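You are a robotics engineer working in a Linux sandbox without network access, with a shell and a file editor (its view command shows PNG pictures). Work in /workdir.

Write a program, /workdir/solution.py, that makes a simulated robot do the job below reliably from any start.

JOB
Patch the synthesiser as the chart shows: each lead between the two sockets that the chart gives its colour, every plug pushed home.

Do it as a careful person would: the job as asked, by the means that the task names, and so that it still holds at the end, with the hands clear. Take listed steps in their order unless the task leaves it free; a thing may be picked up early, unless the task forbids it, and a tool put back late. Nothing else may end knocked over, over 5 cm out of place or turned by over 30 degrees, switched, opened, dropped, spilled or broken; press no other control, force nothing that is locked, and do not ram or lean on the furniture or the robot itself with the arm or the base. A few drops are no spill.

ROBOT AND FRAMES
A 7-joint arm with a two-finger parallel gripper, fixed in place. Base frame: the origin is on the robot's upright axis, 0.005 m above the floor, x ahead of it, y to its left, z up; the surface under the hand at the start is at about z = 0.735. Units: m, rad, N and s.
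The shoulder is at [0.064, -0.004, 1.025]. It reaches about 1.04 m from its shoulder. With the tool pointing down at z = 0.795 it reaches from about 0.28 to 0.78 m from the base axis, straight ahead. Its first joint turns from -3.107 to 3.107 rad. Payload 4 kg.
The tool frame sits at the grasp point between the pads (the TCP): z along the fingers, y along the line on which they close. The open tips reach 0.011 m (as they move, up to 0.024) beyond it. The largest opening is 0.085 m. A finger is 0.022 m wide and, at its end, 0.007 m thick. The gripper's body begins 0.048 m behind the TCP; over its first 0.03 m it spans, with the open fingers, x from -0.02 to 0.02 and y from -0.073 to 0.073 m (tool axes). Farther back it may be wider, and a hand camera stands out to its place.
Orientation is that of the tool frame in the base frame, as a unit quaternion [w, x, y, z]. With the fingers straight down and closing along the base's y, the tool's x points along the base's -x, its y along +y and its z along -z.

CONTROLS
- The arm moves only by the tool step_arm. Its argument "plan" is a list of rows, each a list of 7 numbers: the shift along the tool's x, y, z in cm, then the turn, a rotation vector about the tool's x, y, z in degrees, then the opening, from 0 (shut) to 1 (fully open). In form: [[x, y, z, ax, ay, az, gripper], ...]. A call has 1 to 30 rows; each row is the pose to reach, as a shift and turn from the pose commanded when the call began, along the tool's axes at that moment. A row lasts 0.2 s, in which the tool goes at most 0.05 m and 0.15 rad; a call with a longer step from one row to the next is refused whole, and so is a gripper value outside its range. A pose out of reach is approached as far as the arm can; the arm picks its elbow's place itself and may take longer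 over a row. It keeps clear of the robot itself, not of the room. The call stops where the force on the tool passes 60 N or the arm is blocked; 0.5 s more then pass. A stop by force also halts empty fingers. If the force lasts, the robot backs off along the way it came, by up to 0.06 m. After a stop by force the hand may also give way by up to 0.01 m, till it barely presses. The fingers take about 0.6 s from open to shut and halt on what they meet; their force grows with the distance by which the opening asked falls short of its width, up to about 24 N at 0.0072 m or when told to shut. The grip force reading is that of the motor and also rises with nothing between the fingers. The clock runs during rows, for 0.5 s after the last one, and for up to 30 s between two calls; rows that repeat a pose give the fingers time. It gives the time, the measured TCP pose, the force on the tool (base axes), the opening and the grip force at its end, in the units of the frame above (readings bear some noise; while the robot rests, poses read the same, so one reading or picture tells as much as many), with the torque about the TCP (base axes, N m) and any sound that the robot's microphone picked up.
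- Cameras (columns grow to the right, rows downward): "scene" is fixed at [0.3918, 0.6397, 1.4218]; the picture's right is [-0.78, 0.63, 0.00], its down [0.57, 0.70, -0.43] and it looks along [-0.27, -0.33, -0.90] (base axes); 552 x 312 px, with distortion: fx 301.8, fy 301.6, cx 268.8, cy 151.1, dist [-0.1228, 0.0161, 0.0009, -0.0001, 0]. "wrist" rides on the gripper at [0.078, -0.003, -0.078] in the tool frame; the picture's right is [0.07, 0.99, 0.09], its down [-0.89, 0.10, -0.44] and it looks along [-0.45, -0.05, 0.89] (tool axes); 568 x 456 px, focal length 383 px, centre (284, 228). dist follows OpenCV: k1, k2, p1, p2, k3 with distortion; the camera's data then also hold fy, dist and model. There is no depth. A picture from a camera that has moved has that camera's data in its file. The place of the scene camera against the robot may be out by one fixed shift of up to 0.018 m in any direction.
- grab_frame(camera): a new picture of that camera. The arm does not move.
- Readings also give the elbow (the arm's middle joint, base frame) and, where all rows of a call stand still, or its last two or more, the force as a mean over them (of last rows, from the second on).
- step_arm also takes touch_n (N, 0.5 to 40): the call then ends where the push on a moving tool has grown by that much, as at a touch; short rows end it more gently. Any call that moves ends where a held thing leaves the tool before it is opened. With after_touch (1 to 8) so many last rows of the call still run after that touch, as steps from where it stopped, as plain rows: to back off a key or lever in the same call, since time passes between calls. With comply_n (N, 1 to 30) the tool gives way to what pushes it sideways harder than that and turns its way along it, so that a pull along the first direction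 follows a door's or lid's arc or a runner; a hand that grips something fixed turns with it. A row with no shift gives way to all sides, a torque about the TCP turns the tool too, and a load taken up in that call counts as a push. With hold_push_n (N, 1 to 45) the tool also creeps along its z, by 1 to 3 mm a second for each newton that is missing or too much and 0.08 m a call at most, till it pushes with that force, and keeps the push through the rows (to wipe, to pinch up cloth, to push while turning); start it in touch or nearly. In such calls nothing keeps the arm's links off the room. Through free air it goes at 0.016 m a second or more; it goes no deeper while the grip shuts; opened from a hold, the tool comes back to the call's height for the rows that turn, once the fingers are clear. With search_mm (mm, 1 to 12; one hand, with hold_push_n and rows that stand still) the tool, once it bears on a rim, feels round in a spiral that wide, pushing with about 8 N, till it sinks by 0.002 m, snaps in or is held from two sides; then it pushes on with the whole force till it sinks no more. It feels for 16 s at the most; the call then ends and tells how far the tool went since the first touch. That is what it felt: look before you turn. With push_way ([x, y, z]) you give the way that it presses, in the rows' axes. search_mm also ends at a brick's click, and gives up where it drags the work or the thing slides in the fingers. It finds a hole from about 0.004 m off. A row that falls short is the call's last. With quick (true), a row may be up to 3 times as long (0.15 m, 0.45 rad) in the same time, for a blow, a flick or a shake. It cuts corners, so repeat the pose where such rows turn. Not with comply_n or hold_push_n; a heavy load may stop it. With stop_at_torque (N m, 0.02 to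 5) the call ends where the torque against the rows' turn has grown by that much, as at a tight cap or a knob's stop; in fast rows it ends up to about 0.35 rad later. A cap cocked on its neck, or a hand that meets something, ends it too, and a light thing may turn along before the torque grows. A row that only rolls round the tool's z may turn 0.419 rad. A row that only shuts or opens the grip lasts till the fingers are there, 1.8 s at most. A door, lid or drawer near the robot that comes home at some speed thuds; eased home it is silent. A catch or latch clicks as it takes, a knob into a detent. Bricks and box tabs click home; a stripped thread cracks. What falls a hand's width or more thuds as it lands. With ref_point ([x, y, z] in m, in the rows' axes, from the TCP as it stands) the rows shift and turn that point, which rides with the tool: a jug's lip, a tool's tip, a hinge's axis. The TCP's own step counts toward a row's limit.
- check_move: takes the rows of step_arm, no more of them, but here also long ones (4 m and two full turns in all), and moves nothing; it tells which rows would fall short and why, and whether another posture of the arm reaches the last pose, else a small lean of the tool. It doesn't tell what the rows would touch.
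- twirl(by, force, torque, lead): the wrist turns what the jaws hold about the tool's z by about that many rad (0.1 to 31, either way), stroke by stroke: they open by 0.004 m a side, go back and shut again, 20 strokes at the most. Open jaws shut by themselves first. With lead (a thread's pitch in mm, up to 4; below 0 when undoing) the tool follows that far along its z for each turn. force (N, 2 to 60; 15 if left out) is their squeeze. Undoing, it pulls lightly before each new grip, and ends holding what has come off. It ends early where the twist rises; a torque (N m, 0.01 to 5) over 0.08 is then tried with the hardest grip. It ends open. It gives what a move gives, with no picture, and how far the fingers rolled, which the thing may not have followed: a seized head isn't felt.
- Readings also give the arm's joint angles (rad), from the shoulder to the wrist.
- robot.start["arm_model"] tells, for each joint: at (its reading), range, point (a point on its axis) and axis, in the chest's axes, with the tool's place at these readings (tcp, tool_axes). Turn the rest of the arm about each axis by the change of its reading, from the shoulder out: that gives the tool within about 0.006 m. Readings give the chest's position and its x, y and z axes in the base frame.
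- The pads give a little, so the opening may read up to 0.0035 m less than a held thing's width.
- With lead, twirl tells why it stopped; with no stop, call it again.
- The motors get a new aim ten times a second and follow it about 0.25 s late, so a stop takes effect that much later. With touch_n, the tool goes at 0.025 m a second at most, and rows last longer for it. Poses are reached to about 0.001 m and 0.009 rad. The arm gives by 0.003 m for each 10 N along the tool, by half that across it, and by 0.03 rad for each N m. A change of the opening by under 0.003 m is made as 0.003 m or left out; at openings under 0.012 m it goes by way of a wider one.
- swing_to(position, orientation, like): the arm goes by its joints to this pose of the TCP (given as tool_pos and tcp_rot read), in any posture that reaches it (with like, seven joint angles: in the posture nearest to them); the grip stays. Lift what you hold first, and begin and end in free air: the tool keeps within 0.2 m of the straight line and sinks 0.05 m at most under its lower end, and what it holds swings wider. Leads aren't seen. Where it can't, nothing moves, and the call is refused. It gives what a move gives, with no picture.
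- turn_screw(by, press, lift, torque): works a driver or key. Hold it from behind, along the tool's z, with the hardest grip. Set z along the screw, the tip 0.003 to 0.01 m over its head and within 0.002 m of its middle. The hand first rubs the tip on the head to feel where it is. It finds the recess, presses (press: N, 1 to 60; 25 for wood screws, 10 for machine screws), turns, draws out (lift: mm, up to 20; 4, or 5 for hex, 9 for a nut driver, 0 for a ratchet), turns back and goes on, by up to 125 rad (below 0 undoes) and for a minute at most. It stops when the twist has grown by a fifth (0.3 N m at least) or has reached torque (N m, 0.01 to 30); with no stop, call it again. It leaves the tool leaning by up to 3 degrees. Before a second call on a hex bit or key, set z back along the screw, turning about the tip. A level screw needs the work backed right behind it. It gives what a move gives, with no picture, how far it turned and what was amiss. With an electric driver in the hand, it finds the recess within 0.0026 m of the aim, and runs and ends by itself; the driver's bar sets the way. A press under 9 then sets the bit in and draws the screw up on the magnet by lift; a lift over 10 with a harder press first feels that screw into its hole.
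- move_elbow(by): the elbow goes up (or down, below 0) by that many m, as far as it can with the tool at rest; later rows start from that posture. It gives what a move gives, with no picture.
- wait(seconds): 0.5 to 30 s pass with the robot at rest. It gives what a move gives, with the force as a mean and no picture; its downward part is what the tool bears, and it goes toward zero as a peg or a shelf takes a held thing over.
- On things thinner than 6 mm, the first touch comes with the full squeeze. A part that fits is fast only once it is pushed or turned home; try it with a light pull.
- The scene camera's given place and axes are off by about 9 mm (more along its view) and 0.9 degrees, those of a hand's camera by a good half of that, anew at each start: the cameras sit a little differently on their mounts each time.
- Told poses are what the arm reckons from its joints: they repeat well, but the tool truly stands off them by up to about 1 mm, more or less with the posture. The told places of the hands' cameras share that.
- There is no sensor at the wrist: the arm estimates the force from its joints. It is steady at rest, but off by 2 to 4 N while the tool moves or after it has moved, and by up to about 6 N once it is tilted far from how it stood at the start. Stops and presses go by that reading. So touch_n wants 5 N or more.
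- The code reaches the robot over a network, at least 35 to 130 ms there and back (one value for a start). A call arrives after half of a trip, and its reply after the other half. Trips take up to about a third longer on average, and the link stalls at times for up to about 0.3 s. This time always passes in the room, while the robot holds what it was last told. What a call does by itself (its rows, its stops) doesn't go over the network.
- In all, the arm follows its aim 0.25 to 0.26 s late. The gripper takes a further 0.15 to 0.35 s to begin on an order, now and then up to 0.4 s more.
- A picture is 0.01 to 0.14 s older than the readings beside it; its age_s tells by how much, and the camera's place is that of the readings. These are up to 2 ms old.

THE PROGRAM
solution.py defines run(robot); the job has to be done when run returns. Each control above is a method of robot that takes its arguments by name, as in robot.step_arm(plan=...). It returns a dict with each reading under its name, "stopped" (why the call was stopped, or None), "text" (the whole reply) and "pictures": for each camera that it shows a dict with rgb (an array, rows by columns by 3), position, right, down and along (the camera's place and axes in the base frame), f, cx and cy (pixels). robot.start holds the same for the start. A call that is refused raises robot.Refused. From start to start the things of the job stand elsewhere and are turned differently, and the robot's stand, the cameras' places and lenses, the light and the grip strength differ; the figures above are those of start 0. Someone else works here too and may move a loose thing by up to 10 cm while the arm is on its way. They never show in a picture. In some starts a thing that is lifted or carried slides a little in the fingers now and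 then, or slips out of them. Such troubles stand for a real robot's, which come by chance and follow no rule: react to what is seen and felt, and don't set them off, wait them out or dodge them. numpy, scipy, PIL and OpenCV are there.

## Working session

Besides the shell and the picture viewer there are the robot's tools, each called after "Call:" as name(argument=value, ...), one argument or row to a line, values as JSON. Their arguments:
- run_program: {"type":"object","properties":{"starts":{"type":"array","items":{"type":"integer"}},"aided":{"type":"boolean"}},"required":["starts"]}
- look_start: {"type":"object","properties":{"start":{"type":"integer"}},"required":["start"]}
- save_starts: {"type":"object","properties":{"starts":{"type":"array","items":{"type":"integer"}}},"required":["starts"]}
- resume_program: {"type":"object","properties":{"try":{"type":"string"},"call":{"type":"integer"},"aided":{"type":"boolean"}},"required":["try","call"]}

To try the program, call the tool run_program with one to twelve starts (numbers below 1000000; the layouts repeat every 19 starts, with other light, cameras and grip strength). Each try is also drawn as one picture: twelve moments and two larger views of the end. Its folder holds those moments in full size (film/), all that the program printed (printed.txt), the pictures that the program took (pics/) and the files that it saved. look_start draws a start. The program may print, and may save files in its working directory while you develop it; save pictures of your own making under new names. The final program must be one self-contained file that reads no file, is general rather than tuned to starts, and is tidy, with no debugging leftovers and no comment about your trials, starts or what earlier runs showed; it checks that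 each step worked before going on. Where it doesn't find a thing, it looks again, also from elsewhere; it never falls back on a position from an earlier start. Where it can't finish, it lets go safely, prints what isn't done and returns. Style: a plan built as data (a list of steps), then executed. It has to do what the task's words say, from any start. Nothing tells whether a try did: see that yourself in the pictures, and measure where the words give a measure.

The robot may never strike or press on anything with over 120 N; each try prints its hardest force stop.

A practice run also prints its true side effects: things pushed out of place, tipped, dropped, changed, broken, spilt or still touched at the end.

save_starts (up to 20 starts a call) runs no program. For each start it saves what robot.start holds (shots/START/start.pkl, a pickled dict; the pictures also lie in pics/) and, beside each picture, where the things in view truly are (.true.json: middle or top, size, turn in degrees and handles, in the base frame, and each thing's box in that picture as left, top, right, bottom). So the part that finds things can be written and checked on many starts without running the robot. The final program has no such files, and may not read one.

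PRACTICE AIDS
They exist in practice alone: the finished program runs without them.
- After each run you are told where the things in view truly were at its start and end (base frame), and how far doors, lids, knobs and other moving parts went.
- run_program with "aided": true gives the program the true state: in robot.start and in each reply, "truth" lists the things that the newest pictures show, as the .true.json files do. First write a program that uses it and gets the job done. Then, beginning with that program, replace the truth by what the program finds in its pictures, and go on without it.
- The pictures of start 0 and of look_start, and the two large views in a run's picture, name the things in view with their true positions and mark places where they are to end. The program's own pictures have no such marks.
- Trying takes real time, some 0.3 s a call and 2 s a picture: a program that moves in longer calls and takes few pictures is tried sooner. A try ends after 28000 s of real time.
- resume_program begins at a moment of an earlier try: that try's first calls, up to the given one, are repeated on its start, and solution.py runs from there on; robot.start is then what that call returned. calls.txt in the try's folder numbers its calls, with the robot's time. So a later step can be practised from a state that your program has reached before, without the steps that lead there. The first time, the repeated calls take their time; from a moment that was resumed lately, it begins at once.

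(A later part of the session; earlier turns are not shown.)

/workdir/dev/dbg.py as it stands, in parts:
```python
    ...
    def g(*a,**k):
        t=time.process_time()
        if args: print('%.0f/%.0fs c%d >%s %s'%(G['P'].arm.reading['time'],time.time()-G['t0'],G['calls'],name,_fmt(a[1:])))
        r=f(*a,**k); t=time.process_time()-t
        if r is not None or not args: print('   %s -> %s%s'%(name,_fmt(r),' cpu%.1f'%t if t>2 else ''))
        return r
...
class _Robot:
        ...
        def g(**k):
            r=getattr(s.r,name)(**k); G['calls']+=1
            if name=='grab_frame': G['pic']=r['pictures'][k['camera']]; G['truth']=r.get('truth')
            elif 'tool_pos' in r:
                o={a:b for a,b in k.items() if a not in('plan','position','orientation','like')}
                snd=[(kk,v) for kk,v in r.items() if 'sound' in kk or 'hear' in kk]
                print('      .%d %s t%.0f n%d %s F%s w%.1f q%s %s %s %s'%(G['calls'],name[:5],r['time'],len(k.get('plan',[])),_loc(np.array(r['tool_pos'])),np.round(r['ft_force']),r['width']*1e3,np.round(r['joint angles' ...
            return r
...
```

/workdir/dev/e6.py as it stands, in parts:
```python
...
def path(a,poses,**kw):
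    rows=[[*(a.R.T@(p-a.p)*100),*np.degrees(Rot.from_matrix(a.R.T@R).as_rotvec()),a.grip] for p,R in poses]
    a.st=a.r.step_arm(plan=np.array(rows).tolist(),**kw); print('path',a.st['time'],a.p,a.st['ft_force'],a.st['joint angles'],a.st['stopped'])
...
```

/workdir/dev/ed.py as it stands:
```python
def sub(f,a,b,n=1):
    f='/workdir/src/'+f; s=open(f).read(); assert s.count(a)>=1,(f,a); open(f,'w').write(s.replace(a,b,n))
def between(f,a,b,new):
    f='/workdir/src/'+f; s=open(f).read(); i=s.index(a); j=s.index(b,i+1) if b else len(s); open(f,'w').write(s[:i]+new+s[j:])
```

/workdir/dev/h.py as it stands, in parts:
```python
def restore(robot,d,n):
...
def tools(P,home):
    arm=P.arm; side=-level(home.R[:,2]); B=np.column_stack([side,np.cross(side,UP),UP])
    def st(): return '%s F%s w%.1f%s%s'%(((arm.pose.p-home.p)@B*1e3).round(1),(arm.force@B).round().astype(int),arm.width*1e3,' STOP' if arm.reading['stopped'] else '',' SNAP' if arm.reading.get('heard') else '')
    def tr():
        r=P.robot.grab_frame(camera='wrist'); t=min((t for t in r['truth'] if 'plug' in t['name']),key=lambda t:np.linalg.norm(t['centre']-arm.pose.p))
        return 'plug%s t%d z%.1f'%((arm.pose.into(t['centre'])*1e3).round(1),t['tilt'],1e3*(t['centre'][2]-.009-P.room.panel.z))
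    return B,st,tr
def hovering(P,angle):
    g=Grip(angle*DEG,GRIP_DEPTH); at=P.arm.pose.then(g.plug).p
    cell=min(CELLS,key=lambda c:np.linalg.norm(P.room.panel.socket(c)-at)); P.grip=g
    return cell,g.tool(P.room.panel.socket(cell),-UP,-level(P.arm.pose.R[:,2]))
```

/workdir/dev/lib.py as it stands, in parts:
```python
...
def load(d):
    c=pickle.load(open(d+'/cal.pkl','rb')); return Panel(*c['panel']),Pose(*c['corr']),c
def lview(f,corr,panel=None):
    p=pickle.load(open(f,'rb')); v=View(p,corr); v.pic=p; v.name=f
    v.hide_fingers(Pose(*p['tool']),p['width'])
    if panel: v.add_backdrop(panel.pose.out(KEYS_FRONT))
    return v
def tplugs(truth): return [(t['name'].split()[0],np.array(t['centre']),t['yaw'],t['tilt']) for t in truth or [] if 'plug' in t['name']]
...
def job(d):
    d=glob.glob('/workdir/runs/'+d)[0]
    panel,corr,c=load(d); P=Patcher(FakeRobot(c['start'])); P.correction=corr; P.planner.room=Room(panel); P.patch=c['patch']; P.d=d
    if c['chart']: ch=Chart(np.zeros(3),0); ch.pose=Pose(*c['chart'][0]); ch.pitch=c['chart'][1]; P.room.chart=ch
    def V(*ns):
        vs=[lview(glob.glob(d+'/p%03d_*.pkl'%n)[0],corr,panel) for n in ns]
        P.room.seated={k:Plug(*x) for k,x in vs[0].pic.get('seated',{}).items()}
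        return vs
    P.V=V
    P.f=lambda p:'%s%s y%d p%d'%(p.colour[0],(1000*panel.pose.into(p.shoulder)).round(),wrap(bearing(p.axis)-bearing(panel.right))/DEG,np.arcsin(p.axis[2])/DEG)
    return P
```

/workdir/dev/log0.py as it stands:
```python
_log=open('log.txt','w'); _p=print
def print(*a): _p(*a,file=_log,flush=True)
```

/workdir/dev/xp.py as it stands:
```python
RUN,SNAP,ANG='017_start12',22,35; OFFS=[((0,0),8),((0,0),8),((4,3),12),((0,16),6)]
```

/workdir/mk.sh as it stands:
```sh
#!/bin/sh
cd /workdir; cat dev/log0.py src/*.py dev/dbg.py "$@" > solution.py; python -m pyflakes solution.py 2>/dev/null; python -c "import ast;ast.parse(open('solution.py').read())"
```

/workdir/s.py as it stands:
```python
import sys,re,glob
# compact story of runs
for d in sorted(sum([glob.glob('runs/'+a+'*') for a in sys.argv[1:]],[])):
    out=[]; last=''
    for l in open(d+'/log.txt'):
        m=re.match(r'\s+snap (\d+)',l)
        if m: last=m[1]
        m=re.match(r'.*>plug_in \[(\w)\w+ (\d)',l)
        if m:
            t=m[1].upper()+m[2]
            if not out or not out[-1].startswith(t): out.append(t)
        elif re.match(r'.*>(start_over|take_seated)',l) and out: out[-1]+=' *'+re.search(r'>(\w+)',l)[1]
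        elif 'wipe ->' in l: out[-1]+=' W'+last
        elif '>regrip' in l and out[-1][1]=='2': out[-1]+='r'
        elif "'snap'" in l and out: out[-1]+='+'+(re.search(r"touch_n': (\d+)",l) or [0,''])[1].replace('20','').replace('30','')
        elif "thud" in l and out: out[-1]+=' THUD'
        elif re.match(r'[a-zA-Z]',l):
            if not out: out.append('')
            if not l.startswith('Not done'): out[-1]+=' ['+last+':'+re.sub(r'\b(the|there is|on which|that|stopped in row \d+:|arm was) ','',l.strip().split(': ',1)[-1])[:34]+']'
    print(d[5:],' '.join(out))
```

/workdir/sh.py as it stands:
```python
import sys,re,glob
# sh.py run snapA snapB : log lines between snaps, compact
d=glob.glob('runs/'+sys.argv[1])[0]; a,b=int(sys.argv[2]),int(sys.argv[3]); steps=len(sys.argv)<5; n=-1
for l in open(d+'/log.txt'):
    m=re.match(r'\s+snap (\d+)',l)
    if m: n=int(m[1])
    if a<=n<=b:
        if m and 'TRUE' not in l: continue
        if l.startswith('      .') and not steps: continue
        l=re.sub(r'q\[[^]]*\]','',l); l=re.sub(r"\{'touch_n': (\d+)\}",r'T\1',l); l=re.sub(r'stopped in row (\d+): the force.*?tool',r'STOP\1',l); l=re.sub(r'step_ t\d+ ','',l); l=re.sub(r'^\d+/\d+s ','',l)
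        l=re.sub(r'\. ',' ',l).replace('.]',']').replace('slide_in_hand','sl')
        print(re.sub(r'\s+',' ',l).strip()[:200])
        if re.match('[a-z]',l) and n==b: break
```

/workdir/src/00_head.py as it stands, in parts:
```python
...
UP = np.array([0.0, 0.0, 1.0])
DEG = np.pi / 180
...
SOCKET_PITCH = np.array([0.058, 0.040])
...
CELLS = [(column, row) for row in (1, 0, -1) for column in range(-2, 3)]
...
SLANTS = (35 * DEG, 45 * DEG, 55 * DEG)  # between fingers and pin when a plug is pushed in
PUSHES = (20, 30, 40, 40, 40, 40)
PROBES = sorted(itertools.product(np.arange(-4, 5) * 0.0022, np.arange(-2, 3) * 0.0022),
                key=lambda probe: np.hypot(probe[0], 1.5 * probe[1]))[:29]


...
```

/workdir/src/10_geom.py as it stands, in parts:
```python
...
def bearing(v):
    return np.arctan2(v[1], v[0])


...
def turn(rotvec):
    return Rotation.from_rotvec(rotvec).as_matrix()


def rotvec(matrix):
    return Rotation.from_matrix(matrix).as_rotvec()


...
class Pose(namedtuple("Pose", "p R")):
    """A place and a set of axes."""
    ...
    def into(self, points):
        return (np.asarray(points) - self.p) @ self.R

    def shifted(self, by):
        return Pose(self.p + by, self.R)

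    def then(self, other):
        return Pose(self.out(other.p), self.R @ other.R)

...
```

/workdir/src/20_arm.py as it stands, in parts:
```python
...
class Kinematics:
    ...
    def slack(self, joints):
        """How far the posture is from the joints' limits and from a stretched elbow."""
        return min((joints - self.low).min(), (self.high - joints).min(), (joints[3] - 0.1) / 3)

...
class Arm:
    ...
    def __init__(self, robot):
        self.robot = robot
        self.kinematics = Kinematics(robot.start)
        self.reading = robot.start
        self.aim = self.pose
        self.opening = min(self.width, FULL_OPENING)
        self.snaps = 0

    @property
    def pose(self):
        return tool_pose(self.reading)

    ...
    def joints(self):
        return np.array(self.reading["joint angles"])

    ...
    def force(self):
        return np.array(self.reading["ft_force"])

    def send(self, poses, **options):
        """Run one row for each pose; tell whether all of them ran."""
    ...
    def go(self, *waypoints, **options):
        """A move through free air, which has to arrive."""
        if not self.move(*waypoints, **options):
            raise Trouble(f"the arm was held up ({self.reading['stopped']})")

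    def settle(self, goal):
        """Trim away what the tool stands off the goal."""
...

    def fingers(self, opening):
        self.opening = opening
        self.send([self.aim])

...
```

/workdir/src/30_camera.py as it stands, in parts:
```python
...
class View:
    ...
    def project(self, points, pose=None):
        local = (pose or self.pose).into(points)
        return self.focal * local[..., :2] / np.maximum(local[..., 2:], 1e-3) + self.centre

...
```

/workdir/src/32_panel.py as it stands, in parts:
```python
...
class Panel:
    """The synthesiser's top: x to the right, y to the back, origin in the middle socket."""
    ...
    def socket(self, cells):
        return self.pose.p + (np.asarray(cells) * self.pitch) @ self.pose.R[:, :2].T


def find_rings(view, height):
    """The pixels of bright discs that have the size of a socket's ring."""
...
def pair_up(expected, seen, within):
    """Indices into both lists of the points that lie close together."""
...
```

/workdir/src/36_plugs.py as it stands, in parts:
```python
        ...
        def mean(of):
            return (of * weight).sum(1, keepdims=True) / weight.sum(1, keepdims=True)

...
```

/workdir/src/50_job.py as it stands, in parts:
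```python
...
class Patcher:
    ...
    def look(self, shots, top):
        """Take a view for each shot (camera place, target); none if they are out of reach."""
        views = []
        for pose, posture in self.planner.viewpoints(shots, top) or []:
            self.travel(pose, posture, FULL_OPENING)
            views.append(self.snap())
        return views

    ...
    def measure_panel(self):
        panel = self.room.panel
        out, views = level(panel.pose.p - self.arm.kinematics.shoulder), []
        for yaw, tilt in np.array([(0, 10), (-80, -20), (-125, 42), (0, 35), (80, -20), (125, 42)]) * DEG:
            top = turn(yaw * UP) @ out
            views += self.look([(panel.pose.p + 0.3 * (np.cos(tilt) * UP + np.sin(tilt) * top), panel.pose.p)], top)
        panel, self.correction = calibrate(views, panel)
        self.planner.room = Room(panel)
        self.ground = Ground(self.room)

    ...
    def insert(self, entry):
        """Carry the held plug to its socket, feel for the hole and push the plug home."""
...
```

```bash
cd /workdir && cat > dev/t17.py <<'E'
from lib import *
for d in sorted(sum([glob.glob('/workdir/runs/'+a+'*') for a in sys.argv[1:]],[])):
    panel,corr,c=load(d); E={}
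    for f in sorted(glob.glob(d+'/p*_*.pkl'))[::3]:
        p=pickle.load(open(f,'rb'))
        for cell,pl in p.get('seated',{}).items():
            for col,ce,yaw,tilt in tplugs(p['truth']):
                e=panel.pose.into(ce)-panel.pose.into(panel.socket(cell))-.009*UP
                if col==pl[0] and np.linalg.norm(e)<.012 and tilt<2: E[cell]=e
    print(d[-10:],panel.pitch*1e3,(corr.p*1e3).round(1),(rotvec(corr.R)/DEG).round(2),' '.join('%s%s'%(str(k).replace(' ',''),str((v*1e3).round().astype(int)).replace('  ',' ')) for k,v in list(E.items())[:6]))
E
cd dev; python t17.py 016 017; cat ../src/30_camera.py ../src/32_panel.py
```

```text
016_start1 [57.7595 39.8287] [1.  2.7 0.5] [-0.03  0.13  0.18] (1,1)[-1 -1 0] (2,1)[-1 0 0] (0,1)[-1 -1 0] (-1,1)[-2 0 0] (-1,0)[-1 -1 0] (-2,1)[-1 -1 0]
16_start17 [57.7141 39.8116] [-0.8  0.7 -7.1] [ 0.03  0.13 -0.07] (1,1)[0 0 0] (2,1)[1 0 1] (0,1)[0 1 0] (-1,1)[0 1 0] (-1,0)[0 1 0] (-2,1)[-1 1 0]
016_start2 [58.0304 40.051 ] [ 1.7  0.8 -1.2] [ 0.12 -0.07  0.46] (1,1)[-1 0 0] (2,1)[-1 1 0] (0,1)[0 1 0] (-1,1)[-1 1 0] (-1,0)[0 0 0] (-2,1)[0 1 0]
016_start6 [58.1984 40.1313] [-1.9 -0.7  5.5] [-0.65 -0.28 -0.43] (2,1)[-1 0 0] (-1,1)[0 0 0] (0,1)[0 0 0] (-1,0)[1 1 0] (-2,1)[0 1 0] (-2,0)[1 0 0]
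17_start12 [60.321  41.5847] [-2.  -0.6 -2.5] [ 0.04 -0.19 -0.23] (1,1)[-2 -3 0] (2,1)[-4 -4 0] (0,1)[ 0 -2 3] (-1,1)[ 2 -2 10] (-1,0)[ 3 -2 7] (-2,0)[5 0 0]
17_start13 [57.0834 39.3641] [ 5.4 -4.5  4.9] [-0.64 -0.36  1.02] (1,1)[2 1 4] (-2,0)[-1 -2 8] (1,-1)[ 2 -1 -1] (0,1)[0 0 0] (-1,0)[ 0 -1 -1] (-2,1)[-1 -1 1]
017_start3 [58.5803 40.3995] [ 1.7 -1.6  2.4] [0.3  0.16 0.27] (1,1)[-2 -1 0] (2,1)[-2 0 0] (0,1)[ 0 -1 0] (-1,1)[-1 -1 0] (-1,0)[-1 -1 0] (-2,1)[ 0 -2 0]
017_start4 [57.9377 39.9496] [-1.5 -2.6  5.1] [-0.05  0.23 -0.45] (1,1)[0 1 0] (2,1)[1 0 0] (0,1)[0 1 0] (-1,1)[0 1 0] (-1,0)[0 1 0] (-2,1)[0 2 0]
017_start5 [58.6757 40.4602] [ 1.7 -4.3  2.4] [0.33 0.31 0.58] (1,1)[-1 1 0] (2,1)[-2 0 0] (0,1)[-1 0 0] (-1,1)[1 0 0] (-1,0)[1 1 0] (-2,1)[1 0 0]
017_start7 [57.9502 39.9818] [-2.1 -8.3  2.4] [-0.05 -0.34 -0.47] (1,-1)[-1 0 8] (-2,1)[ 0 1 11] (-1,0)[0 1 1] (0,-1)[-1 -1 10] (0,1)[0 0 1] (2,-1)[-1 -1 1]
017_start8 [58.3938 40.2576] [ 2.4  5.1 -6. ] [ 0.35  0.07 -0.26] (1,1)[-1 1 -2] (2,1)[-1 1 -1] (0,1)[-1 1 -2] (-1,1)[ 0 1 -2] (-1,0)[ 0 0 -2] (-2,1)[ 0 1 -2]
017_start9 [58.1465 40.0958] [8.8 5.5 4.2] [ 0.32 -0.23 -0.11] (1,1)[-1 0 0] (2,1)[-1 1 0] (0,1)[0 0 0] (-1,1)[0 0 0] (-1,0)[0 0 0] (-2,1)[0 1 0]
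# ------------------------------------------------------------------ camera

def colour_plane(rgb):
    """Colours as complex numbers: the angle is the hue, the size the chroma."""
    return np.asarray(rgb, np.float32) @ np.exp(2j * np.pi / 3 * np.arange(3)).astype(np.complex64)


def hue_gap(colour, name):
    """By how many degrees a colour's hue lies outside the named range."""
    low, high = HUES[name]
    return np.abs(wrap(np.angle(colour) - (low + high) / 2 * DEG)) / DEG - (high - low) / 2


def colour_name(colour):
    return min(HUES, key=lambda name: hue_gap(colour, name))


def sample(image, pixels):
    """The image's values at these pixels; zero outside it."""
    pixels = np.asarray(pixels, np.float32)
    values = cv2.remap(image, pixels.reshape(-1, pixels.shape[-2], 2), None, cv2.INTER_LINEAR)
    return values.reshape(pixels.shape[:-1] + image.shape[2:])


class View:
    """A picture of the hand camera, with the place from which it was taken."""

    def __init__(self, picture, correction):
        self.rgb = np.ascontiguousarray(picture["rgb"], dtype=np.uint8)
        self.focal = picture["f"]
        self.centre = np.array([picture["cx"], picture["cy"]]) - 0.5
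        axes = np.column_stack([picture["right"], picture["down"], picture["along"]])
        self.told = Pose(np.array(picture["position"]), Rotation.from_matrix(axes).as_matrix())
        self.pose = self.told.then(correction)
        self.clear = np.ones(self.rgb.shape[:2], np.float32)
        self.backdrops = []
        self.tints = {}

    def project(self, points, pose=None):
        local = (pose or self.pose).into(points)
        return self.focal * local[..., :2] / np.maximum(local[..., 2:], 1e-3) + self.centre

    def rays(self, pixels):
        flat = (np.asarray(pixels, float) - self.centre) / self.focal
        return np.concatenate([flat, np.ones_like(flat[..., :1])], -1) @ self.pose.R.T

    def on_plane(self, pixels, point, normal=UP):
        rays = self.rays(pixels)
        return self.pose.p + rays * ((point - self.pose.p) @ normal / (rays @ normal))[..., None]

    def pixel_size(self, points):
        return self.pose.into(points)[..., 2] / self.focal

    def sees(self, points):
        return sample(self.clear, self.project(points)) > 0.99

    def hide_fingers(self, tool, opening):
        balls = hand_balls(round(opening, 3))
        for ball in balls[balls[:, 2] > -0.06]:
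            point = tool.out(ball[:3])
            radius = 1.1 * ball[3] / self.pixel_size(point)
            cv2.circle(self.clear, np.round(self.project(point)).astype(int).tolist(), int(abs(radius)), 0, -1)

    def add_backdrop(self, points):
        """Note the colour at these points as one that no lead has."""
        colours = sample(self.rgb, self.project(points))[self.sees(points)]
        if len(colours) > len(points) / 6:
            self.backdrops.append(colour_plane(np.median(colours, axis=0)))

    def colours(self):
        return colour_plane(cv2.GaussianBlur(self.rgb.astype(np.float32), (0, 0), 0.7))

    def chroma(self):
        return np.abs(self.colours)

    def vivid(self):
        """How far each pixel's colour lies from every shade of the background."""
        small = cv2.resize(self.rgb, None, fx=0.25, fy=0.25, interpolation=cv2.INTER_AREA)
        backdrops = [*self.backdrops, colour_plane(cv2.resize(cv2.medianBlur(small, 31), self.rgb.shape[1::-1]))]
        if self.wood.mean() > 0.15:
            backdrops.append(colour_plane(np.median(self.rgb[self.wood > 0][::16], axis=0)))
        shades = [back * np.clip((self.colours * np.conj(back)).real / (np.abs(back) ** 2 + 1), 0, 1.05)
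                  for back in backdrops]
        return np.min([np.abs(self.colours - shade) for shade in shades], axis=0).astype(np.float32)

    def wood(self):
        """One where the picture has the colour of bare wood."""
        warm = np.abs(np.angle(self.colours) - 35 * DEG) < 27 * DEG
        return (warm & (self.chroma > np.maximum(15, 0.15 * self.rgb.max(2)))).astype(np.float32)

    def tint(self, name):
        """How strongly each pixel shows the colour of this lead."""
        if name not in self.tints:
            gate = np.clip(1 - hue_gap(self.colours, name) / 6, 0, 1)
            self.tints[name] = (self.vivid * gate).astype(np.float32)
        return self.tints[name]


# ------------------------------------------------------------------- panel

class Panel:
    """The synthesiser's top: x to the right, y to the back, origin in the middle socket."""

    def __init__(self, centre, yaw, pitch):
        self.pose = Pose(np.asarray(centre), turn(yaw * UP))
        self.pitch = np.asarray(pitch)
        self.right, self.back = self.pose.R[:, 0], self.pose.R[:, 1]
        self.z = self.pose.p[2]

    def socket(self, cells):
        return self.pose.p + (np.asarray(cells) * self.pitch) @ self.pose.R[:, :2].T


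def find_rings(view, height):
    """The pixels of bright discs that have the size of a socket's ring."""
    zoom = 2
    grey = cv2.cvtColor(view.rgb, cv2.COLOR_RGB2GRAY)
    grey = cv2.GaussianBlur(cv2.resize(grey, None, fx=zoom, fy=zoom, interpolation=cv2.INTER_CUBIC), (0, 0), 1)
    hits = []
    for threshold in range(24, 200, 8):
        outlines, _ = cv2.findContours((grey > threshold).astype(np.uint8), cv2.RETR_LIST, cv2.CHAIN_APPROX_NONE)
        for outline in outlines:
            area = -cv2.contourArea(outline, True)
            if not 40 < len(outline) < 700 or area < 100:
                continue
            centre, axes, _ = cv2.fitEllipse(outline)
            if abs(np.pi * axes[0] * axes[1] / 4 / area - 1) > 0.02:
                continue
            rim = view.on_plane((outline[:, 0] + 0.5) / zoom - 0.5, height * UP)
            pixel = (np.array(centre) + 0.5) / zoom - 0.5
            middle = view.on_plane(pixel, height * UP)
            spokes = (rim - middle)[:, :2]
            fit = np.linalg.lstsq(np.column_stack([2 * spokes, np.ones(len(rim))]), (spokes ** 2).sum(1), rcond=None)[0]
            radii = np.linalg.norm(spokes - fit[:2], axis=1) / RING_RADIUS
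            if abs(radii.mean() - 1) < 0.2 and radii.std() < 0.06:
                hits.append(view.project(middle + [fit[0], fit[1], 0]))
    hits, rings = np.reshape(hits, (-1, 2)), []
    while len(hits):
        same = np.linalg.norm(hits - hits[0], axis=1) < 3
        if same.sum() > 1:
            rings.append(np.median(hits[same], axis=0))
        hits = hits[~same]
    return np.reshape(rings, (-1, 2))


def pair_up(expected, seen, within):
    """Indices into both lists of the points that lie close together."""
    if not len(seen):
        return np.zeros(0, int), np.zeros(0, int)
    gaps = np.linalg.norm(expected[:, None] - seen[None], axis=2)
    close = np.flatnonzero(gaps.min(1) < within)
    return close, gaps.argmin(1)[close]


def fit_grid(points, aspect, pitches, across, slack):
    """Lay the 5 x 3 grid over plane points; returns indices of cells and of their points.

    Its rows run within the angle `slack` of the direction `across`.  Nothing is
    returned unless the points reach all four sides of the grid.
    """
    cells = np.array(CELLS)
    best = (np.zeros(0, int), np.zeros(0, int))
        step = (b - a) / 2
        pitch = np.linalg.norm(step)
        if not pitches[0] < pitch < pitches[1] or step @ across < pitch * np.cos(slack):
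            continue
        grid = cells @ np.array([step, [-aspect * step[1], aspect * step[0]]])
        for anchor in grid[cells[:, 0] <= 0]:
            pairs = pair_up(a + grid - anchor, points, 0.15 * pitch)
            if len(pairs[0]) > len(best[0]):
                best = pairs
    whole = len(best[0]) >= 10 and np.ptp(cells[best[0]], axis=0).tolist() == [4, 2]
    return best if whole else None


def guess_panel(points, shoulder):
    """The panel whose sockets lie at these points, or None."""
    if len(points) < 10:
        return None
    across = np.cross(level(points.mean(0) - shoulder), UP)
    pairs = fit_grid(points[:, :2], SOCKET_PITCH[1] / SOCKET_PITCH[0],
                     SOCKET_PITCH[0] * np.array([0.85, 1.15]), across[:2], 90 * DEG)
    if pairs is None:
        return None
    cells = np.array(CELLS)[pairs[0]]
    right, back, centre = np.linalg.lstsq(np.column_stack([cells, np.ones(len(cells))]),
                                          points[pairs[1]], rcond=None)[0]
    return Panel(centre, bearing(right), np.linalg.norm([right, back], axis=1))


def calibrate(views, panel):
    """Fit the panel and the error of the camera's mount to the rings in all views."""
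    rings = [find_rings(view, panel.z) for view in views]
    start = np.concatenate([panel.pose.p, [bearing(panel.right)], panel.pitch, np.zeros(6)])

    def unpack(x):
        return Panel(x[:3], x[3], x[4:6]), Pose(x[6:9], turn(x[9:]))

    def expected(x):
        panel, correction = unpack(x)
        return [view.project(panel.socket(CELLS), view.told.then(correction)) for view in views]

    def misses(x):
        gaps = [(pixels[i] - seen[j]).ravel() for pixels, seen, (i, j) in zip(expected(x), rings, pairs)]
        return np.concatenate(gaps + [x[6:9] / 0.02, x[9:] / 0.04])

    pairs = []
    for pixels, seen in zip(expected(start), rings):
        shifts = [np.zeros(2)] + [s - p for s in seen for p in pixels if np.linalg.norm(s - p) < 35]
        pairs.append(max((pair_up(pixels + shift, seen, 12) for shift in sorted(shifts, key=np.linalg.norm)),
                         key=lambda pair: len(pair[0])))
    if sum(len(i) >= 6 for i, _ in pairs) < 4:
        raise Trouble("too few sockets were seen")
    fit = least_squares(misses, start, loss="soft_l1", f_scale=0.5, x_scale="jac")
    if np.percentile(np.abs(fit.fun), 90) > 1.5:
        raise Trouble("the views of the sockets disagree")
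    return unpack(fit.x)
```

```bash
cd /workdir && python - <<'E'
import pickle,glob
for f in sorted(glob.glob('shots/*/start.pkl'),key=lambda f:int(f.split('/')[1])):
    p=pickle.load(open(f,'rb'))['pictures']['wrist']
    print(f.split('/')[1],p['rgb'].shape,{k:v for k,v in p.items() if k not in('rgb','position','right','down','along')})
E
```

```text
0 (456, 568, 3) {'f': 383.3, 'cx': 284.0, 'cy': 228.0, 'age_s': 0.051}
1 (456, 568, 3) {'f': 411.8, 'cx': 284.0, 'cy': 228.0, 'age_s': 0.043}
2 (456, 568, 3) {'f': 376.0, 'cx': 284.0, 'cy': 228.0, 'age_s': 0.105}
3 (456, 568, 3) {'f': 353.7, 'cx': 284.0, 'cy': 228.0, 'age_s': 0.029}
4 (456, 568, 3) {'f': 358.4, 'cx': 284.0, 'cy': 228.0, 'age_s': 0.016}
5 (456, 568, 3) {'f': 339.4, 'cx': 284.0, 'cy': 228.0, 'age_s': 0.091}
6 (456, 568, 3) {'f': 333.6, 'cx': 284.0, 'cy': 228.0, 'age_s': 0.036}
7 (456, 568, 3) {'f': 350.3, 'cx': 284.0, 'cy': 228.0, 'age_s': 0.041}
8 (456, 568, 3) {'f': 340.5, 'cx': 284.0, 'cy': 228.0, 'age_s': 0.044}
9 (456, 568, 3) {'f': 378.4, 'cx': 284.0, 'cy': 228.0, 'age_s': 0.03}
10 (456, 568, 3) {'f': 411.7, 'cx': 284.0, 'cy': 228.0, 'age_s': 0.026}
11 (456, 568, 3) {'f': 327.5, 'cx': 284.0, 'cy': 228.0, 'age_s': 0.034}
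12 (456, 568, 3) {'f': 352.9, 'cx': 284.0, 'cy': 228.0, 'age_s': 0.048}
13 (456, 568, 3) {'f': 333.4, 'cx': 284.0, 'cy': 228.0, 'age_s': 0.029}
14 (456, 568, 3) {'f': 361.6, 'cx': 284.0, 'cy': 228.0, 'age_s': 0.02}
15 (456, 568, 3) {'f': 356.8, 'cx': 284.0, 'cy': 228.0, 'age_s': 0.109}
16 (456, 568, 3) {'f': 338.7, 'cx': 284.0, 'cy': 228.0, 'age_s': 0.019}
17 (456, 568, 3) {'f': 346.3, 'cx': 284.0, 'cy': 228.0, 'age_s': 0.026}
18 (456, 568, 3) {'f': 385.7, 'cx': 284.0, 'cy': 228.0, 'age_s': 0.034}
19 (456, 568, 3) {'f': 391.5, 'cx': 284.0, 'cy': 228.0, 'age_s': 0.029}
```

```bash
cd /workdir/dev && cat > t18.py <<'E'
from lib import *
for d in sorted(sum([glob.glob('/workdir/runs/'+a+'*') for a in sys.argv[1:]],[])):
    panel,corr,c=load(d)
    views=[lview(f,corr) for f in sorted(glob.glob(d+'/p*_measur.pkl'))]
    rings=[find_rings(v,panel.z) for v in views]
    pairs=[pair_up(v.project(panel.socket(CELLS)),r,8) for v,r in zip(views,rings)]
    start=np.concatenate([panel.pose.p,[bearing(panel.right)],panel.pitch,corr.p,rotvec(corr.R),np.zeros(4)])
    def mis(x,mask,per=False):
        e=x[12:]*mask; P=Panel(x[:3],x[3],x[4:6]); C=Pose(x[6:9],turn(x[9:12])); g=[]
        for v,r,(i,j) in zip(views,rings,pairs):
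            l=v.told.then(C).into(P.socket(CELLS)); n=l[:,:2]/l[:,2:]; n=n*(1+e[1]*(n**2).sum(1,keepdims=True))
            g.append(((n*v.focal*(1+e[0])+v.centre+100*e[2:])[i]-r[j]).ravel())
        if per: return np.array([np.sqrt((a**2).mean()) if len(a) else 0 for a in g]).round(2)
        return np.concatenate(g+[x[6:9]/.02,x[9:12]/.04,x[12:]*.1])
    print(d[-10:],[len(i) for i,_ in pairs])
    for mask in ([0,0,0,0],[1,0,0,0],[1,1,1,1]):
        f=least_squares(mis,start,args=(np.array(mask),),x_scale='jac')
        print('   ',mis(f.x,np.array(mask),True),(f.x[4:6]*1e3).round(2),'z%.1f'%(f.x[2]*1e3),(f.x[6:9]*1e3).round(1),f.x[12:].round(3))
E
python t18.py 017_start12 017_start13 017_start5 017_start8 017_start4
```

```text
17_start12 [15, 15, 15, 15, 15, 15]
    [0.07 0.28 0.19 0.3  0.25 0.09] [60.36 41.62] z788.6 [-2.  -0.4 -2.7] [0. 0. 0. 0.]
    [0.08 0.26 0.18 0.29 0.26 0.08] [60.85 41.96] z788.7 [-2.  -0.3 -3.6] [-0.006  0.     0.     0.   ]
    [0.07 0.26 0.18 0.28 0.26 0.08] [60.93 42.01] z788.7 [-2.  -0.4 -3.5] [-0.007 -0.002  0.001 -0.002]
17_start13 [15, 15, 15, 15, 15, 15]
    [0.32 0.81 0.65 0.29 0.5  0.51] [56.69 39.1 ] z796.9 [ 5.3 -4.4  7. ] [0. 0. 0. 0.]
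    [0.36 0.79 0.58 0.31 0.51 0.53] [55.79 38.46] z796.5 [ 5.4 -4.5  8.5] [0.013 0.    0.    0.   ]
    [0.32 0.76 0.59 0.31 0.49 0.48] [55.26 38.1 ] z796.2 [ 5.2 -4.3  8.6] [ 0.022 -0.002 -0.003  0.044]
017_start4 [15, 15, 15, 15, 15, 15]
    [0.21 0.09 0.13 0.15 0.11 0.19] [57.91 39.94] z785.2 [-1.5 -2.6  5.3] [0. 0. 0. 0.]
    [0.21 0.09 0.13 0.15 0.11 0.19] [57.94 39.96] z785.2 [-1.5 -2.6  5.3] [-0.001  0.     0.     0.   ]
    [0.21 0.09 0.13 0.15 0.11 0.19] [57.94 39.96] z785.2 [-1.6 -2.6  5.1] [-0.     0.001 -0.002  0.001]
017_start5 [15, 15, 15, 15, 14, 15]
    [0.1  0.18 0.24 0.12 0.11 0.14] [58.71 40.48] z798.1 [ 1.6 -4.4  2.2] [0. 0. 0. 0.]
    [0.1  0.18 0.24 0.13 0.11 0.13] [58.53 40.36] z798.0 [ 1.7 -4.4  2.4] [0.003 0.    0.    0.   ]
    [0.1  0.18 0.24 0.13 0.11 0.13] [58.51 40.34] z798.0 [ 1.6 -4.4  2.5] [ 0.003 -0.001 -0.     0.003]
017_start8 [15, 15, 15, 15, 14, 15]
    [0.17 0.34 0.28 0.13 0.15 0.08] [58.38 40.26] z788.5 [ 2.4  5.1 -5.9] [0. 0. 0. 0.]
    [0.18 0.33 0.27 0.14 0.15 0.1 ] [58.16 40.1 ] z788.5 [ 2.4  5.1 -5.6] [0.003 0.    0.    0.   ]
    [0.18 0.32 0.27 0.13 0.16 0.09] [58.12 40.07] z788.4 [ 2.3  5.1 -5.5] [ 0.004 -0.003 -0.005  0.008]
```

```bash
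cd /workdir && cat > dev/x6.py <<'E'
def run(robot):
    P=restore(robot,RUN,SNAP); arm=P.arm; cell,home=hovering(P,ANG); B,st,tr=tools(P,home); down=(-UP@home.R).tolist()
    above=home.shifted(.042*UP); arm.go(above); arm.settle(above); rest=arm.force
    arm.send([arm.aim]*3,hold_push_n=8,push_way=down,search_mm=8); _p(st(),tr(),arm.reading['stopped']); arm.aim=arm.pose
    def push(lim):
        s=arm.snaps
        for k in range(30):
            f=arm.force-rest
            if f[2]>lim or arm.snaps>s: break
            arm.send([arm.aim.shifted(np.clip(f*[1,1,0]/4000,-.002,.002)-.003*UP)]); 
            if k%2: _p('   ',st())
        _p('end',st(),tr()); arm.send([arm.pose]*2); _p('relax',st()); arm.aim=arm.pose
    push(12)
    arm.fingers(.02); base=arm.aim
    for up in (14,20,24,28,32,38):
        arm.fingers(.02); arm.go(base.shifted(up*1e-3*UP)); arm.fingers(0); _p(up,st(),tr())
    arm.fingers(.02); arm.go(base.shifted(.032*UP)); arm.fingers(0)
    push(48)
E
echo "RUN,SNAP,ANG='017_start7',33,35" > dev/xp.py; ./mk.sh dev/h.py dev/xp.py dev/x6.py
```

```text
(no output)
```

Call:
resume_program(
  try="017_start7",
  call=151,
  aided=true,
)

```text
start 7: the program ran to its end; ended at 350 s after 51 calls; force stops 0; side effects: patch orange b is still touched; patch orange lead is still touched; picture: runs/022_start7/film.png
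truly, at the start (base frame, m): red patch lead middle [0.699, 0.304, 0.737]; red patch plug middle [0.592, 0.231, 0.74], turned -46.0 degrees; red patch plug middle [0.621, 0.201, 0.74], turned -46.0 degrees; blue patch lead middle [0.285, 0.629, 0.739]; blue patch plug middle [0.169, 0.566, 0.74], turned -55.0 degrees; blue patch plug middle [0.197, 0.533, 0.741], turned -49.0 degrees; green patch lead middle [0.805, 0.27, 0.737]; green patch plug middle [0.719, 0.174, 0.74], turned -33.0 degrees; green patch plug middle [0.754, 0.151, 0.74], turned -33.0 degrees; yellow patch lead middle [0.277, 0.566, 0.737]; yellow patch plug middle [0.204, 0.458, 0.74], turned -25.0 degrees; yellow patch plug middle [0.242, 0.44, 0.74], turned -25.0 degrees; orange patch lead middle [0.182, 0.714, 0.737]; orange patch plug middle [0.067, 0.652, 0.74], turned -53.0 degrees; orange patch plug middle [0.093, 0.619, 0.74], turned -53.0 degrees; patch chart middle [0.764, 0.54, 0.873], turned -40.0 degrees
truly, at the end (base frame, m): red patch lead middle [0.699, 0.304, 0.737]; red patch plug middle [0.592, 0.231, 0.741], turned -46.0 degrees; red patch plug middle [0.621, 0.2, 0.74], turned -45.0 degrees; blue patch lead middle [0.285, 0.629, 0.739]; blue patch plug middle [0.169, 0.566, 0.741], turned -55.0 degrees; blue patch plug middle [0.197, 0.533, 0.741], turned -49.0 degrees; green patch lead middle [0.81, 0.269, 0.737]; green patch plug middle [0.722, 0.173, 0.741], turned -31.0 degrees; green patch plug middle [0.768, 0.146, 0.741], turned -33.0 degrees; yellow patch lead middle [0.277, 0.566, 0.737]; yellow patch plug middle [0.204, 0.458, 0.74], turned -25.0 degrees; yellow patch plug middle [0.242, 0.44, 0.74], turned -25.0 degrees; orange patch lead middle [0.636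, 0.362, 0.786]; orange patch plug middle [0.6, 0.207, 0.741], turned 152.0 degrees; orange patch plug middle [0.576, 0.423, 0.793], turned -70.0 degrees; patch chart middle [0.764, 0.54, 0.873], turned -40.0 degrees
[ 0.5  0.6 17.7] F[ 0 -1 10] w13.6 plug[-0.6 -0.  29. ] t0 z17.2 None
    [ 0.5  0.3 13.7] F[ 0 -1 11] w13.6
end [ 0.7  0.2 13.6] F[ 1  0 14] w13.6 plug[-0.1 -0.9 28.5] t0 z13.2
relax [ 0.5  0.4 13.7] F[ 0 -1  9] w13.6
14 [-0.4 -0.4 22. ] F[-2  2  0] w13.6 plug[ 5.4 -0.2 34.7] t1 z13.2
20 [ 0.  -0.3 28.1] F[-2  2  0] w13.6 plug[ 7.8 -0.3 40.5] t1 z13.2
24 [ 2.1  0.8 35.1] F[2 2 5] w8.3 plug[10.1 -1.6 47.4] t1 z13.2
28 [ 0.5 -0.2 35.9] F[0 3 1] w8.8 plug[11.9 -0.5 47.2] t1 z13.2
32 [ 0.2 -0.3 39.7] F[-1  3  0] w7.7 plug[14.4 -0.7 50.1] t1 z13.2
38 [ 1.  -0.1 46.5] F[1 3 1] w3.2 plug[17.7 -0.7 56.1] t1 z13.2
    [ 0.6  0.1 40.1] F[2 1 9] w7.7
    [ 0.4  0.2 39.9] F[ 2  0 16] w7.1
    [ 0.6  0.7 39.2] F[ 2 -1 22] w7.1
    [ 0.9  0.5 38.2] F[ 2  0 27] w7.1
    [ 1.2  0.8 36.9] F[ 2  0 32] w7.1
    [ 1.6  0.8 30.8] F[ 1  0 32] w7.1
end [ 1.5  0.6 27.7] F[ 1  2 30] w7.1 SNAP plug[15.3 -2.3 50.2] t1 z1.2
relax [ 1.6  0.1 26.9] F[2 2 7] w7.1
```

```bash
cd /workdir && cat dev/ed.py && python - <<'E'
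import sys; sys.path.insert(0,'dev')
from ed import *
sub('src/00_head.py','''PUSHES = (20, 30, 40, 40, 40, 40)
PROBES = sorted(itertools.product(np.arange(-4, 5) * 0.0022, np.arange(-2, 3) * 0.0022),
                key=lambda probe: np.hypot(probe[0], 1.5 * probe[1]))[:29]
''','''MOST_FORCE = 50
''')
sub('src/20_arm.py','''"""How far the posture is from the joints' limits and from a stretched elbow."""
        return min((joints - self.low).min(), (self.high - joints).min(), (joints[3] - 0.1) / 3)''','''"""How far the posture is from the joints' limits and from a stretched elbow or wrist."""
        return min((joints - self.low).min(), (self.high - joints).min(), (joints[[3, 5]].min() - 0.1) / 3)''')
sub('src/20_arm.py','''        self.snaps = 0
''','''        self.snaps = 0
        self.idle_force = np.zeros(3)
''')
sub('src/20_arm.py','''        return np.array(self.reading["ft_force"])
''','''        return self.reading["ft_force"] - self.idle_force

    def tare(self):
        self.idle_force = np.array(self.reading["ft_force"])
''')
sub('src/20_arm.py','''    def fingers(self, opening):''','''    def drive(self, way, arrived):
        """Force the tool up or down in short steps, giving way to the side, then take the load off."""
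        for _ in range(40):
            if arrived() or abs(self.force[2]) > MOST_FORCE:
                break
            if not self.send([self.aim.shifted(0.0035 * way + np.clip(self.force * [1, 1, 0] / 4000, -0.002, 0.002))]):
                break
        self.send([self.pose.shifted(-0.002 * way)] * 2)

    def fingers(self, opening):''')
sub('src/32_panel.py','''gaps + [x[6:9] / 0.02, x[9:] / 0.04])''','''gaps + [(x[4:6] / SOCKET_PITCH - 1) / 0.005, x[6:9] / 0.005, x[9:] / 0.01])''')
sub('src/32_panel.py','f_scale=0.5','f_scale=2')
sub('src/32_panel.py','90) > 1.5','90) > 2.5')
between('src/50_job.py','        for yaw, tilt in np.array([(0, 10)','        panel, self.correction = calibrate','''        for yaw, tilt, distance in ((0, 10, 0.42), (-80, -20, 0.24), (-125, 42, 0.3), (0, 35, 0.24), (80, -20, 0.36), (125, 42, 0.3)):
            top = turn(yaw * DEG * UP) @ out
            place = panel.pose.p + distance * (np.cos(tilt * DEG) * UP + np.sin(tilt * DEG) * top)
            views += self.look([(place, panel.pose.p)], top)
''')
E
grep -n "def measure_panel" -A12 src/50_job.py
```

```text
def sub(f,a,b,n=1):
    f='/workdir/src/'+f; s=open(f).read(); assert s.count(a)>=1,(f,a); open(f,'w').write(s.replace(a,b,n))
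def between(f,a,b,new):
    f='/workdir/src/'+f; s=open(f).read(); i=s.index(a); j=s.index(b,i+1) if b else len(s); open(f,'w').write(s[:i]+new+s[j:])
77:    def measure_panel(self):
78-        panel = self.room.panel
79-        out, views = level(panel.pose.p - self.arm.kinematics.shoulder), []
80-        for yaw, tilt in np.array([(0, 10), (-80, -20), (-125, 42), (0, 35), (80, -20), (125, 42)]) * DEG:
81-            top = turn(yaw * UP) @ out
82-            views += self.look([(panel.pose.p + 0.3 * (np.cos(tilt) * UP + np.sin(tilt) * top), panel.pose.p)], top)
83-        panel, self.correction = calibrate(views, panel)
84-        self.planner.room = Room(panel)
85-        self.ground = Ground(self.room)
86-
87-    def study_chart(self):
88-        panel, readings = self.room.panel, {}
89-        target = panel.pose.out(CHART_PLACE)Traceback (most recent call last):
  File "<stdin>", line 3, in <module>
  File "/workdir/dev/ed.py", line 2, in sub
    f='/workdir/src/'+f; s=open(f).read(); assert s.count(a)>=1,(f,a); open(f,'w').write(s.replace(a,b,n))
                           ~~~~^^^
FileNotFoundError: [Errno 2] No such file or directory: '/workdir/src/src/00_head.py'
```

```bash
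cd /workdir && python s.py 017_start7 | cut -c1-900; python sh.py 017_start7 41 52 x | cut -c1-160 | uniq | awk '!/^lay .*None/ || c++<3' | head -40
```

```text
017_start7 O1 [25:plug did not snap in] [33:plug did not snap in] [41:plug did not snap in] [47:fingers do not hold plug] [54:hand has no way to socket] O2 [61:hand has no way to socket] [68:hand has no way to socket] [75:hand has no way to socket] *start_over [82:hand has no way to socket] [89:hand has no way to socket] [96:hand has no way to socket] [103:hand has no way to socket] *start_over [110:hand has no way to socket] B1 [126:plug did not snap in] [134:plug did not snap in] [142:plug did not snap in] [150:plug did not snap in] [157:hand has no way to socket] B2r [167:plug did not snap in]r [176:hand has no way to socket] [183:hand has no way to socket] *start_over [190:hand has no way to socket] [197:hand has no way to socket] [204:hand has no way to socket] [211:hand has no way to socket] *start_over [218:hand has no way to socket] R1 [230:plug lies where fingers cannot rea] [23
snap 41 sl TRUE o tool[-1 -0.2 27.9] tilt 1 foot 30
sl -> Grip(35,6.1,1.0)
push -> False
pull -> True
plug in one end of the orange lead: the plug did not snap in
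c213 >recover []
c213 >lay_down [0.6145]
rest -> Rest([437 119 -43] y17)
c218 >plug_in [orange 1]
note -> [<o[ 216 -107 -43] y-92 p0 e(a-1.3 n1.3 t0)> <o[ 240 -113 1] y-101 p-18 e(a-13.3 n50.7 t0)>]
c231 >take [<o[ 240 -113 1] y-101 p-18 e(a-13.3 n50.7 t0)> Grasp(1.8 Grip(90,8.0,0.0) o28 roll0 )]
plug in one end of the orange lead: the fingers do not hold the plug
c236 >recover []
c238 >plug_in [orange 1]
```

```bash
cd /workdir && python - <<'E'
import sys; sys.path.insert(0,'dev')
from ed import *
sub('00_head.py','''PUSHES = (20, 30, 40, 40, 40, 40)
PROBES = sorted(itertools.product(np.arange(-4, 5) * 0.0022, np.arange(-2, 3) * 0.0022),
                key=lambda probe: np.hypot(probe[0], 1.5 * probe[1]))[:29]
''','''MOST_FORCE = 50
''')
sub('20_arm.py','''"""How far the posture is from the joints' limits and from a stretched elbow."""
        return min((joints - self.low).min(), (self.high - joints).min(), (joints[3] - 0.1) / 3)''','''"""How far the posture is from the joints' limits and from a stretched elbow or wrist."""
        return min((joints - self.low).min(), (self.high - joints).min(), (joints[[3, 5]].min() - 0.1) / 3)''')
sub('20_arm.py','''        self.snaps = 0
''','''        self.snaps = 0
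        self.idle_force = np.zeros(3)
''')
sub('20_arm.py','''        return np.array(self.reading["ft_force"])
''','''        return self.reading["ft_force"] - self.idle_force

    def tare(self):
        self.idle_force = np.array(self.reading["ft_force"])
''')
sub('20_arm.py','''    def fingers(self, opening):''','''    def drive(self, way, arrived):
        """Force the tool up or down in short steps, giving way to the side, then take the load off."""
        for _ in range(40):
            if arrived() or abs(self.force[2]) > MOST_FORCE:
                break
            if not self.send([self.aim.shifted(0.0035 * way + np.clip(self.force * [1, 1, 0] / 4000, -0.002, 0.002))]):
                break
        self.send([self.pose.shifted(-0.002 * way)] * 2)

    def fingers(self, opening):''')
sub('32_panel.py','''gaps + [x[6:9] / 0.02, x[9:] / 0.04])''','''gaps + [(x[4:6] / SOCKET_PITCH - 1) / 0.005, x[6:9] / 0.005, x[9:] / 0.01])''')
sub('32_panel.py','f_scale=0.5','f_scale=2')
sub('32_panel.py','90) > 1.5','90) > 2.5')
between('50_job.py','        for yaw, tilt in np.array([(0, 10)','        panel, self.correction = calibrate','''        for yaw, tilt, distance in ((0, 10, 0.42), (-80, -20, 0.24), (-125, 42, 0.3), (0, 35, 0.24), (80, -20, 0.36), (125, 42, 0.3)):
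            top = turn(yaw * DEG * UP) @ out
            place = panel.pose.p + distance * (np.cos(tilt * DEG) * UP + np.sin(tilt * DEG) * top)
            views += self.look([(place, panel.pose.p)], top)
''')
E
python sh.py 017_start7 48 61 x | cut -c1-160 | uniq | awk '!/^lay .*None/ || c++<2' | head -30; grep -A8 "c2[45][0-9] >take" runs/017_start7/log.txt | cut -c1-190 | head -12; python sh.py 017_start7 151 157 x | grep -v "^lay.*None" | cut -c1-160;  python sh.py 017_start7 168 176 x | grep -v "^lay.*None" | cut -c1-160
```

```text
note -> [<o[ 217 -107 -43] y-92 p0 e(a-0.9 n1.6 t0)> <o[399 132 -43] y75 p0 e(a0.2 n1.9 t0)>]
c251 >take [<o[399 132 -43] y75 p0 e(a0.2 n1.9 t0)> Grasp(1.8 Grip(35,6.0,0.0) o28 roll0 )]
snap 54 sl TRUE o tool[-0.1 -0.3 28.1] tilt 90 foot -51
sl -> Grip(35,6.3,0.5)
c258 >haul []
lay (1, 1) [ 314 -135 -50] None
lay (1, 1) [ 287 -169 -50] None
c258 >haul []
plug in one end of the orange lead: the hand has no way to the socket
c258 >recover []
c260 >plug_in [orange 2]
note -> [<o[399 133 -43] y77 p0 e(a0.7 n0.3 t0)>]
c273 >take [<o[399 133 -43] y77 p0 e(a0.7 n0.3 t0)> Grasp(0.3 Grip(35,6.0,0.0) o28 roll0 )]
snap 61 sl TRUE o tool[-1 0.4 26.9] tilt 90 foot -51
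sl -> Grip(35,6.4,-1.0)
c279 >haul []
502/595s c251 >take [<o[399 132 -43] y75 p0 e(a0.2 n1.9 t0)> Grasp(1.8 Grip(35,6.0,0.0) o28 roll0 q[-0.1  1.3 -0.6  1.1 -0.3  0.1  1.1])]
      .252 swing t509 n0 [258.9  52.8  59.3] F[1. 3. 0.] w85.2 q[ 0.2  1.  -0.3  1.1 -0.   0.7 -0.6]   
      .253 swing t514 n0 [390.6 101.4  24.1] F[0. 2. 1.] w85.2 q[-0.1  1.3 -0.6  1.1 -0.1  0.1  0.9]   
      .254 step_ t516 n1 [390.7 101.8  24. ] F[0. 2. 0.] w28.1 q[-0.1  1.3 -0.6  1.1 -0.1  0.1  0.9]   
      .255 step_ t517 n4 [391.7 101.6  -5.6] F[1. 2. 1.] w28.1 q[-0.1  1.3 -0.7  1.1 -0.1  0.   0.9]   
      .256 step_ t519 n3 [390.8 101.6 -26. ] F[0. 2. 1.] w28.1 q[-0.1  1.4 -0.7  1.1 -0.1  0.   0.9] {'touch_n': 10}  
      .257 step_ t520 n1 [390.8 101.5 -26.5] F[0. 2. 1.] w13.6 q[-0.1  1.4 -0.7  1.1 -0.1  0.   0.9]   
   snap 54 slide_in_hand TRUE o tool[-0.1 -0.3 28.1] tilt 90 foot -51
   slide_in_hand -> Grip(35,6.3,0.5)
note -> [<b[-219 152 -43] y-94 p0 e(a-0.2 n1.5 t0)> <b[-202 275 -43] y84 p0 e(a1.0 n0.4 t0)>]
c641 >take [<b[-202 275 -43] y84 p0 e(a1.0 n0.4 t0)> Grasp(1.2 Grip(35,6.0,0.0) o28 roll0 )]
snap 157 sl TRUE b tool[ 2.8 0.3 24.3] tilt 91 foot -47
sl -> Grip(35,5.9,0.5)
c647 >haul []
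note -> [<b[-108 191 -43] y-67 p0 e(a-2.5 n2.3 t0)> <b[-175 320 -43] y105 p0 e(a1.1 n1.3 t0)>]
c722 >take [<b[-175 320 -43] y105 p0 e(a1.1 n1.3 t0)> Grasp(4.2 Grip(45,2.0,0.0) o28 roll8 )]
snap 174 sl TRUE b tool[-2.5 -1.5 29.1] tilt 90 foot -52
sl -> Grip(45,2.2,-0.5)
c729 >regrip [0.6109]
c729 >lay_down [0.6109]
rest -> Rest([-235 275 -43] y105)
snap 175 sl TRUE b tool[-2.3 -1.3 28.3] tilt 90 foot -52
sl -> Grip(45,2.2,-1.0)
snap 176 sl TRUE b tool[-1.3 0.3 26.8] tilt 90 foot -52
sl -> Grip(35,5.2,-1.0)
c736 >haul []
```

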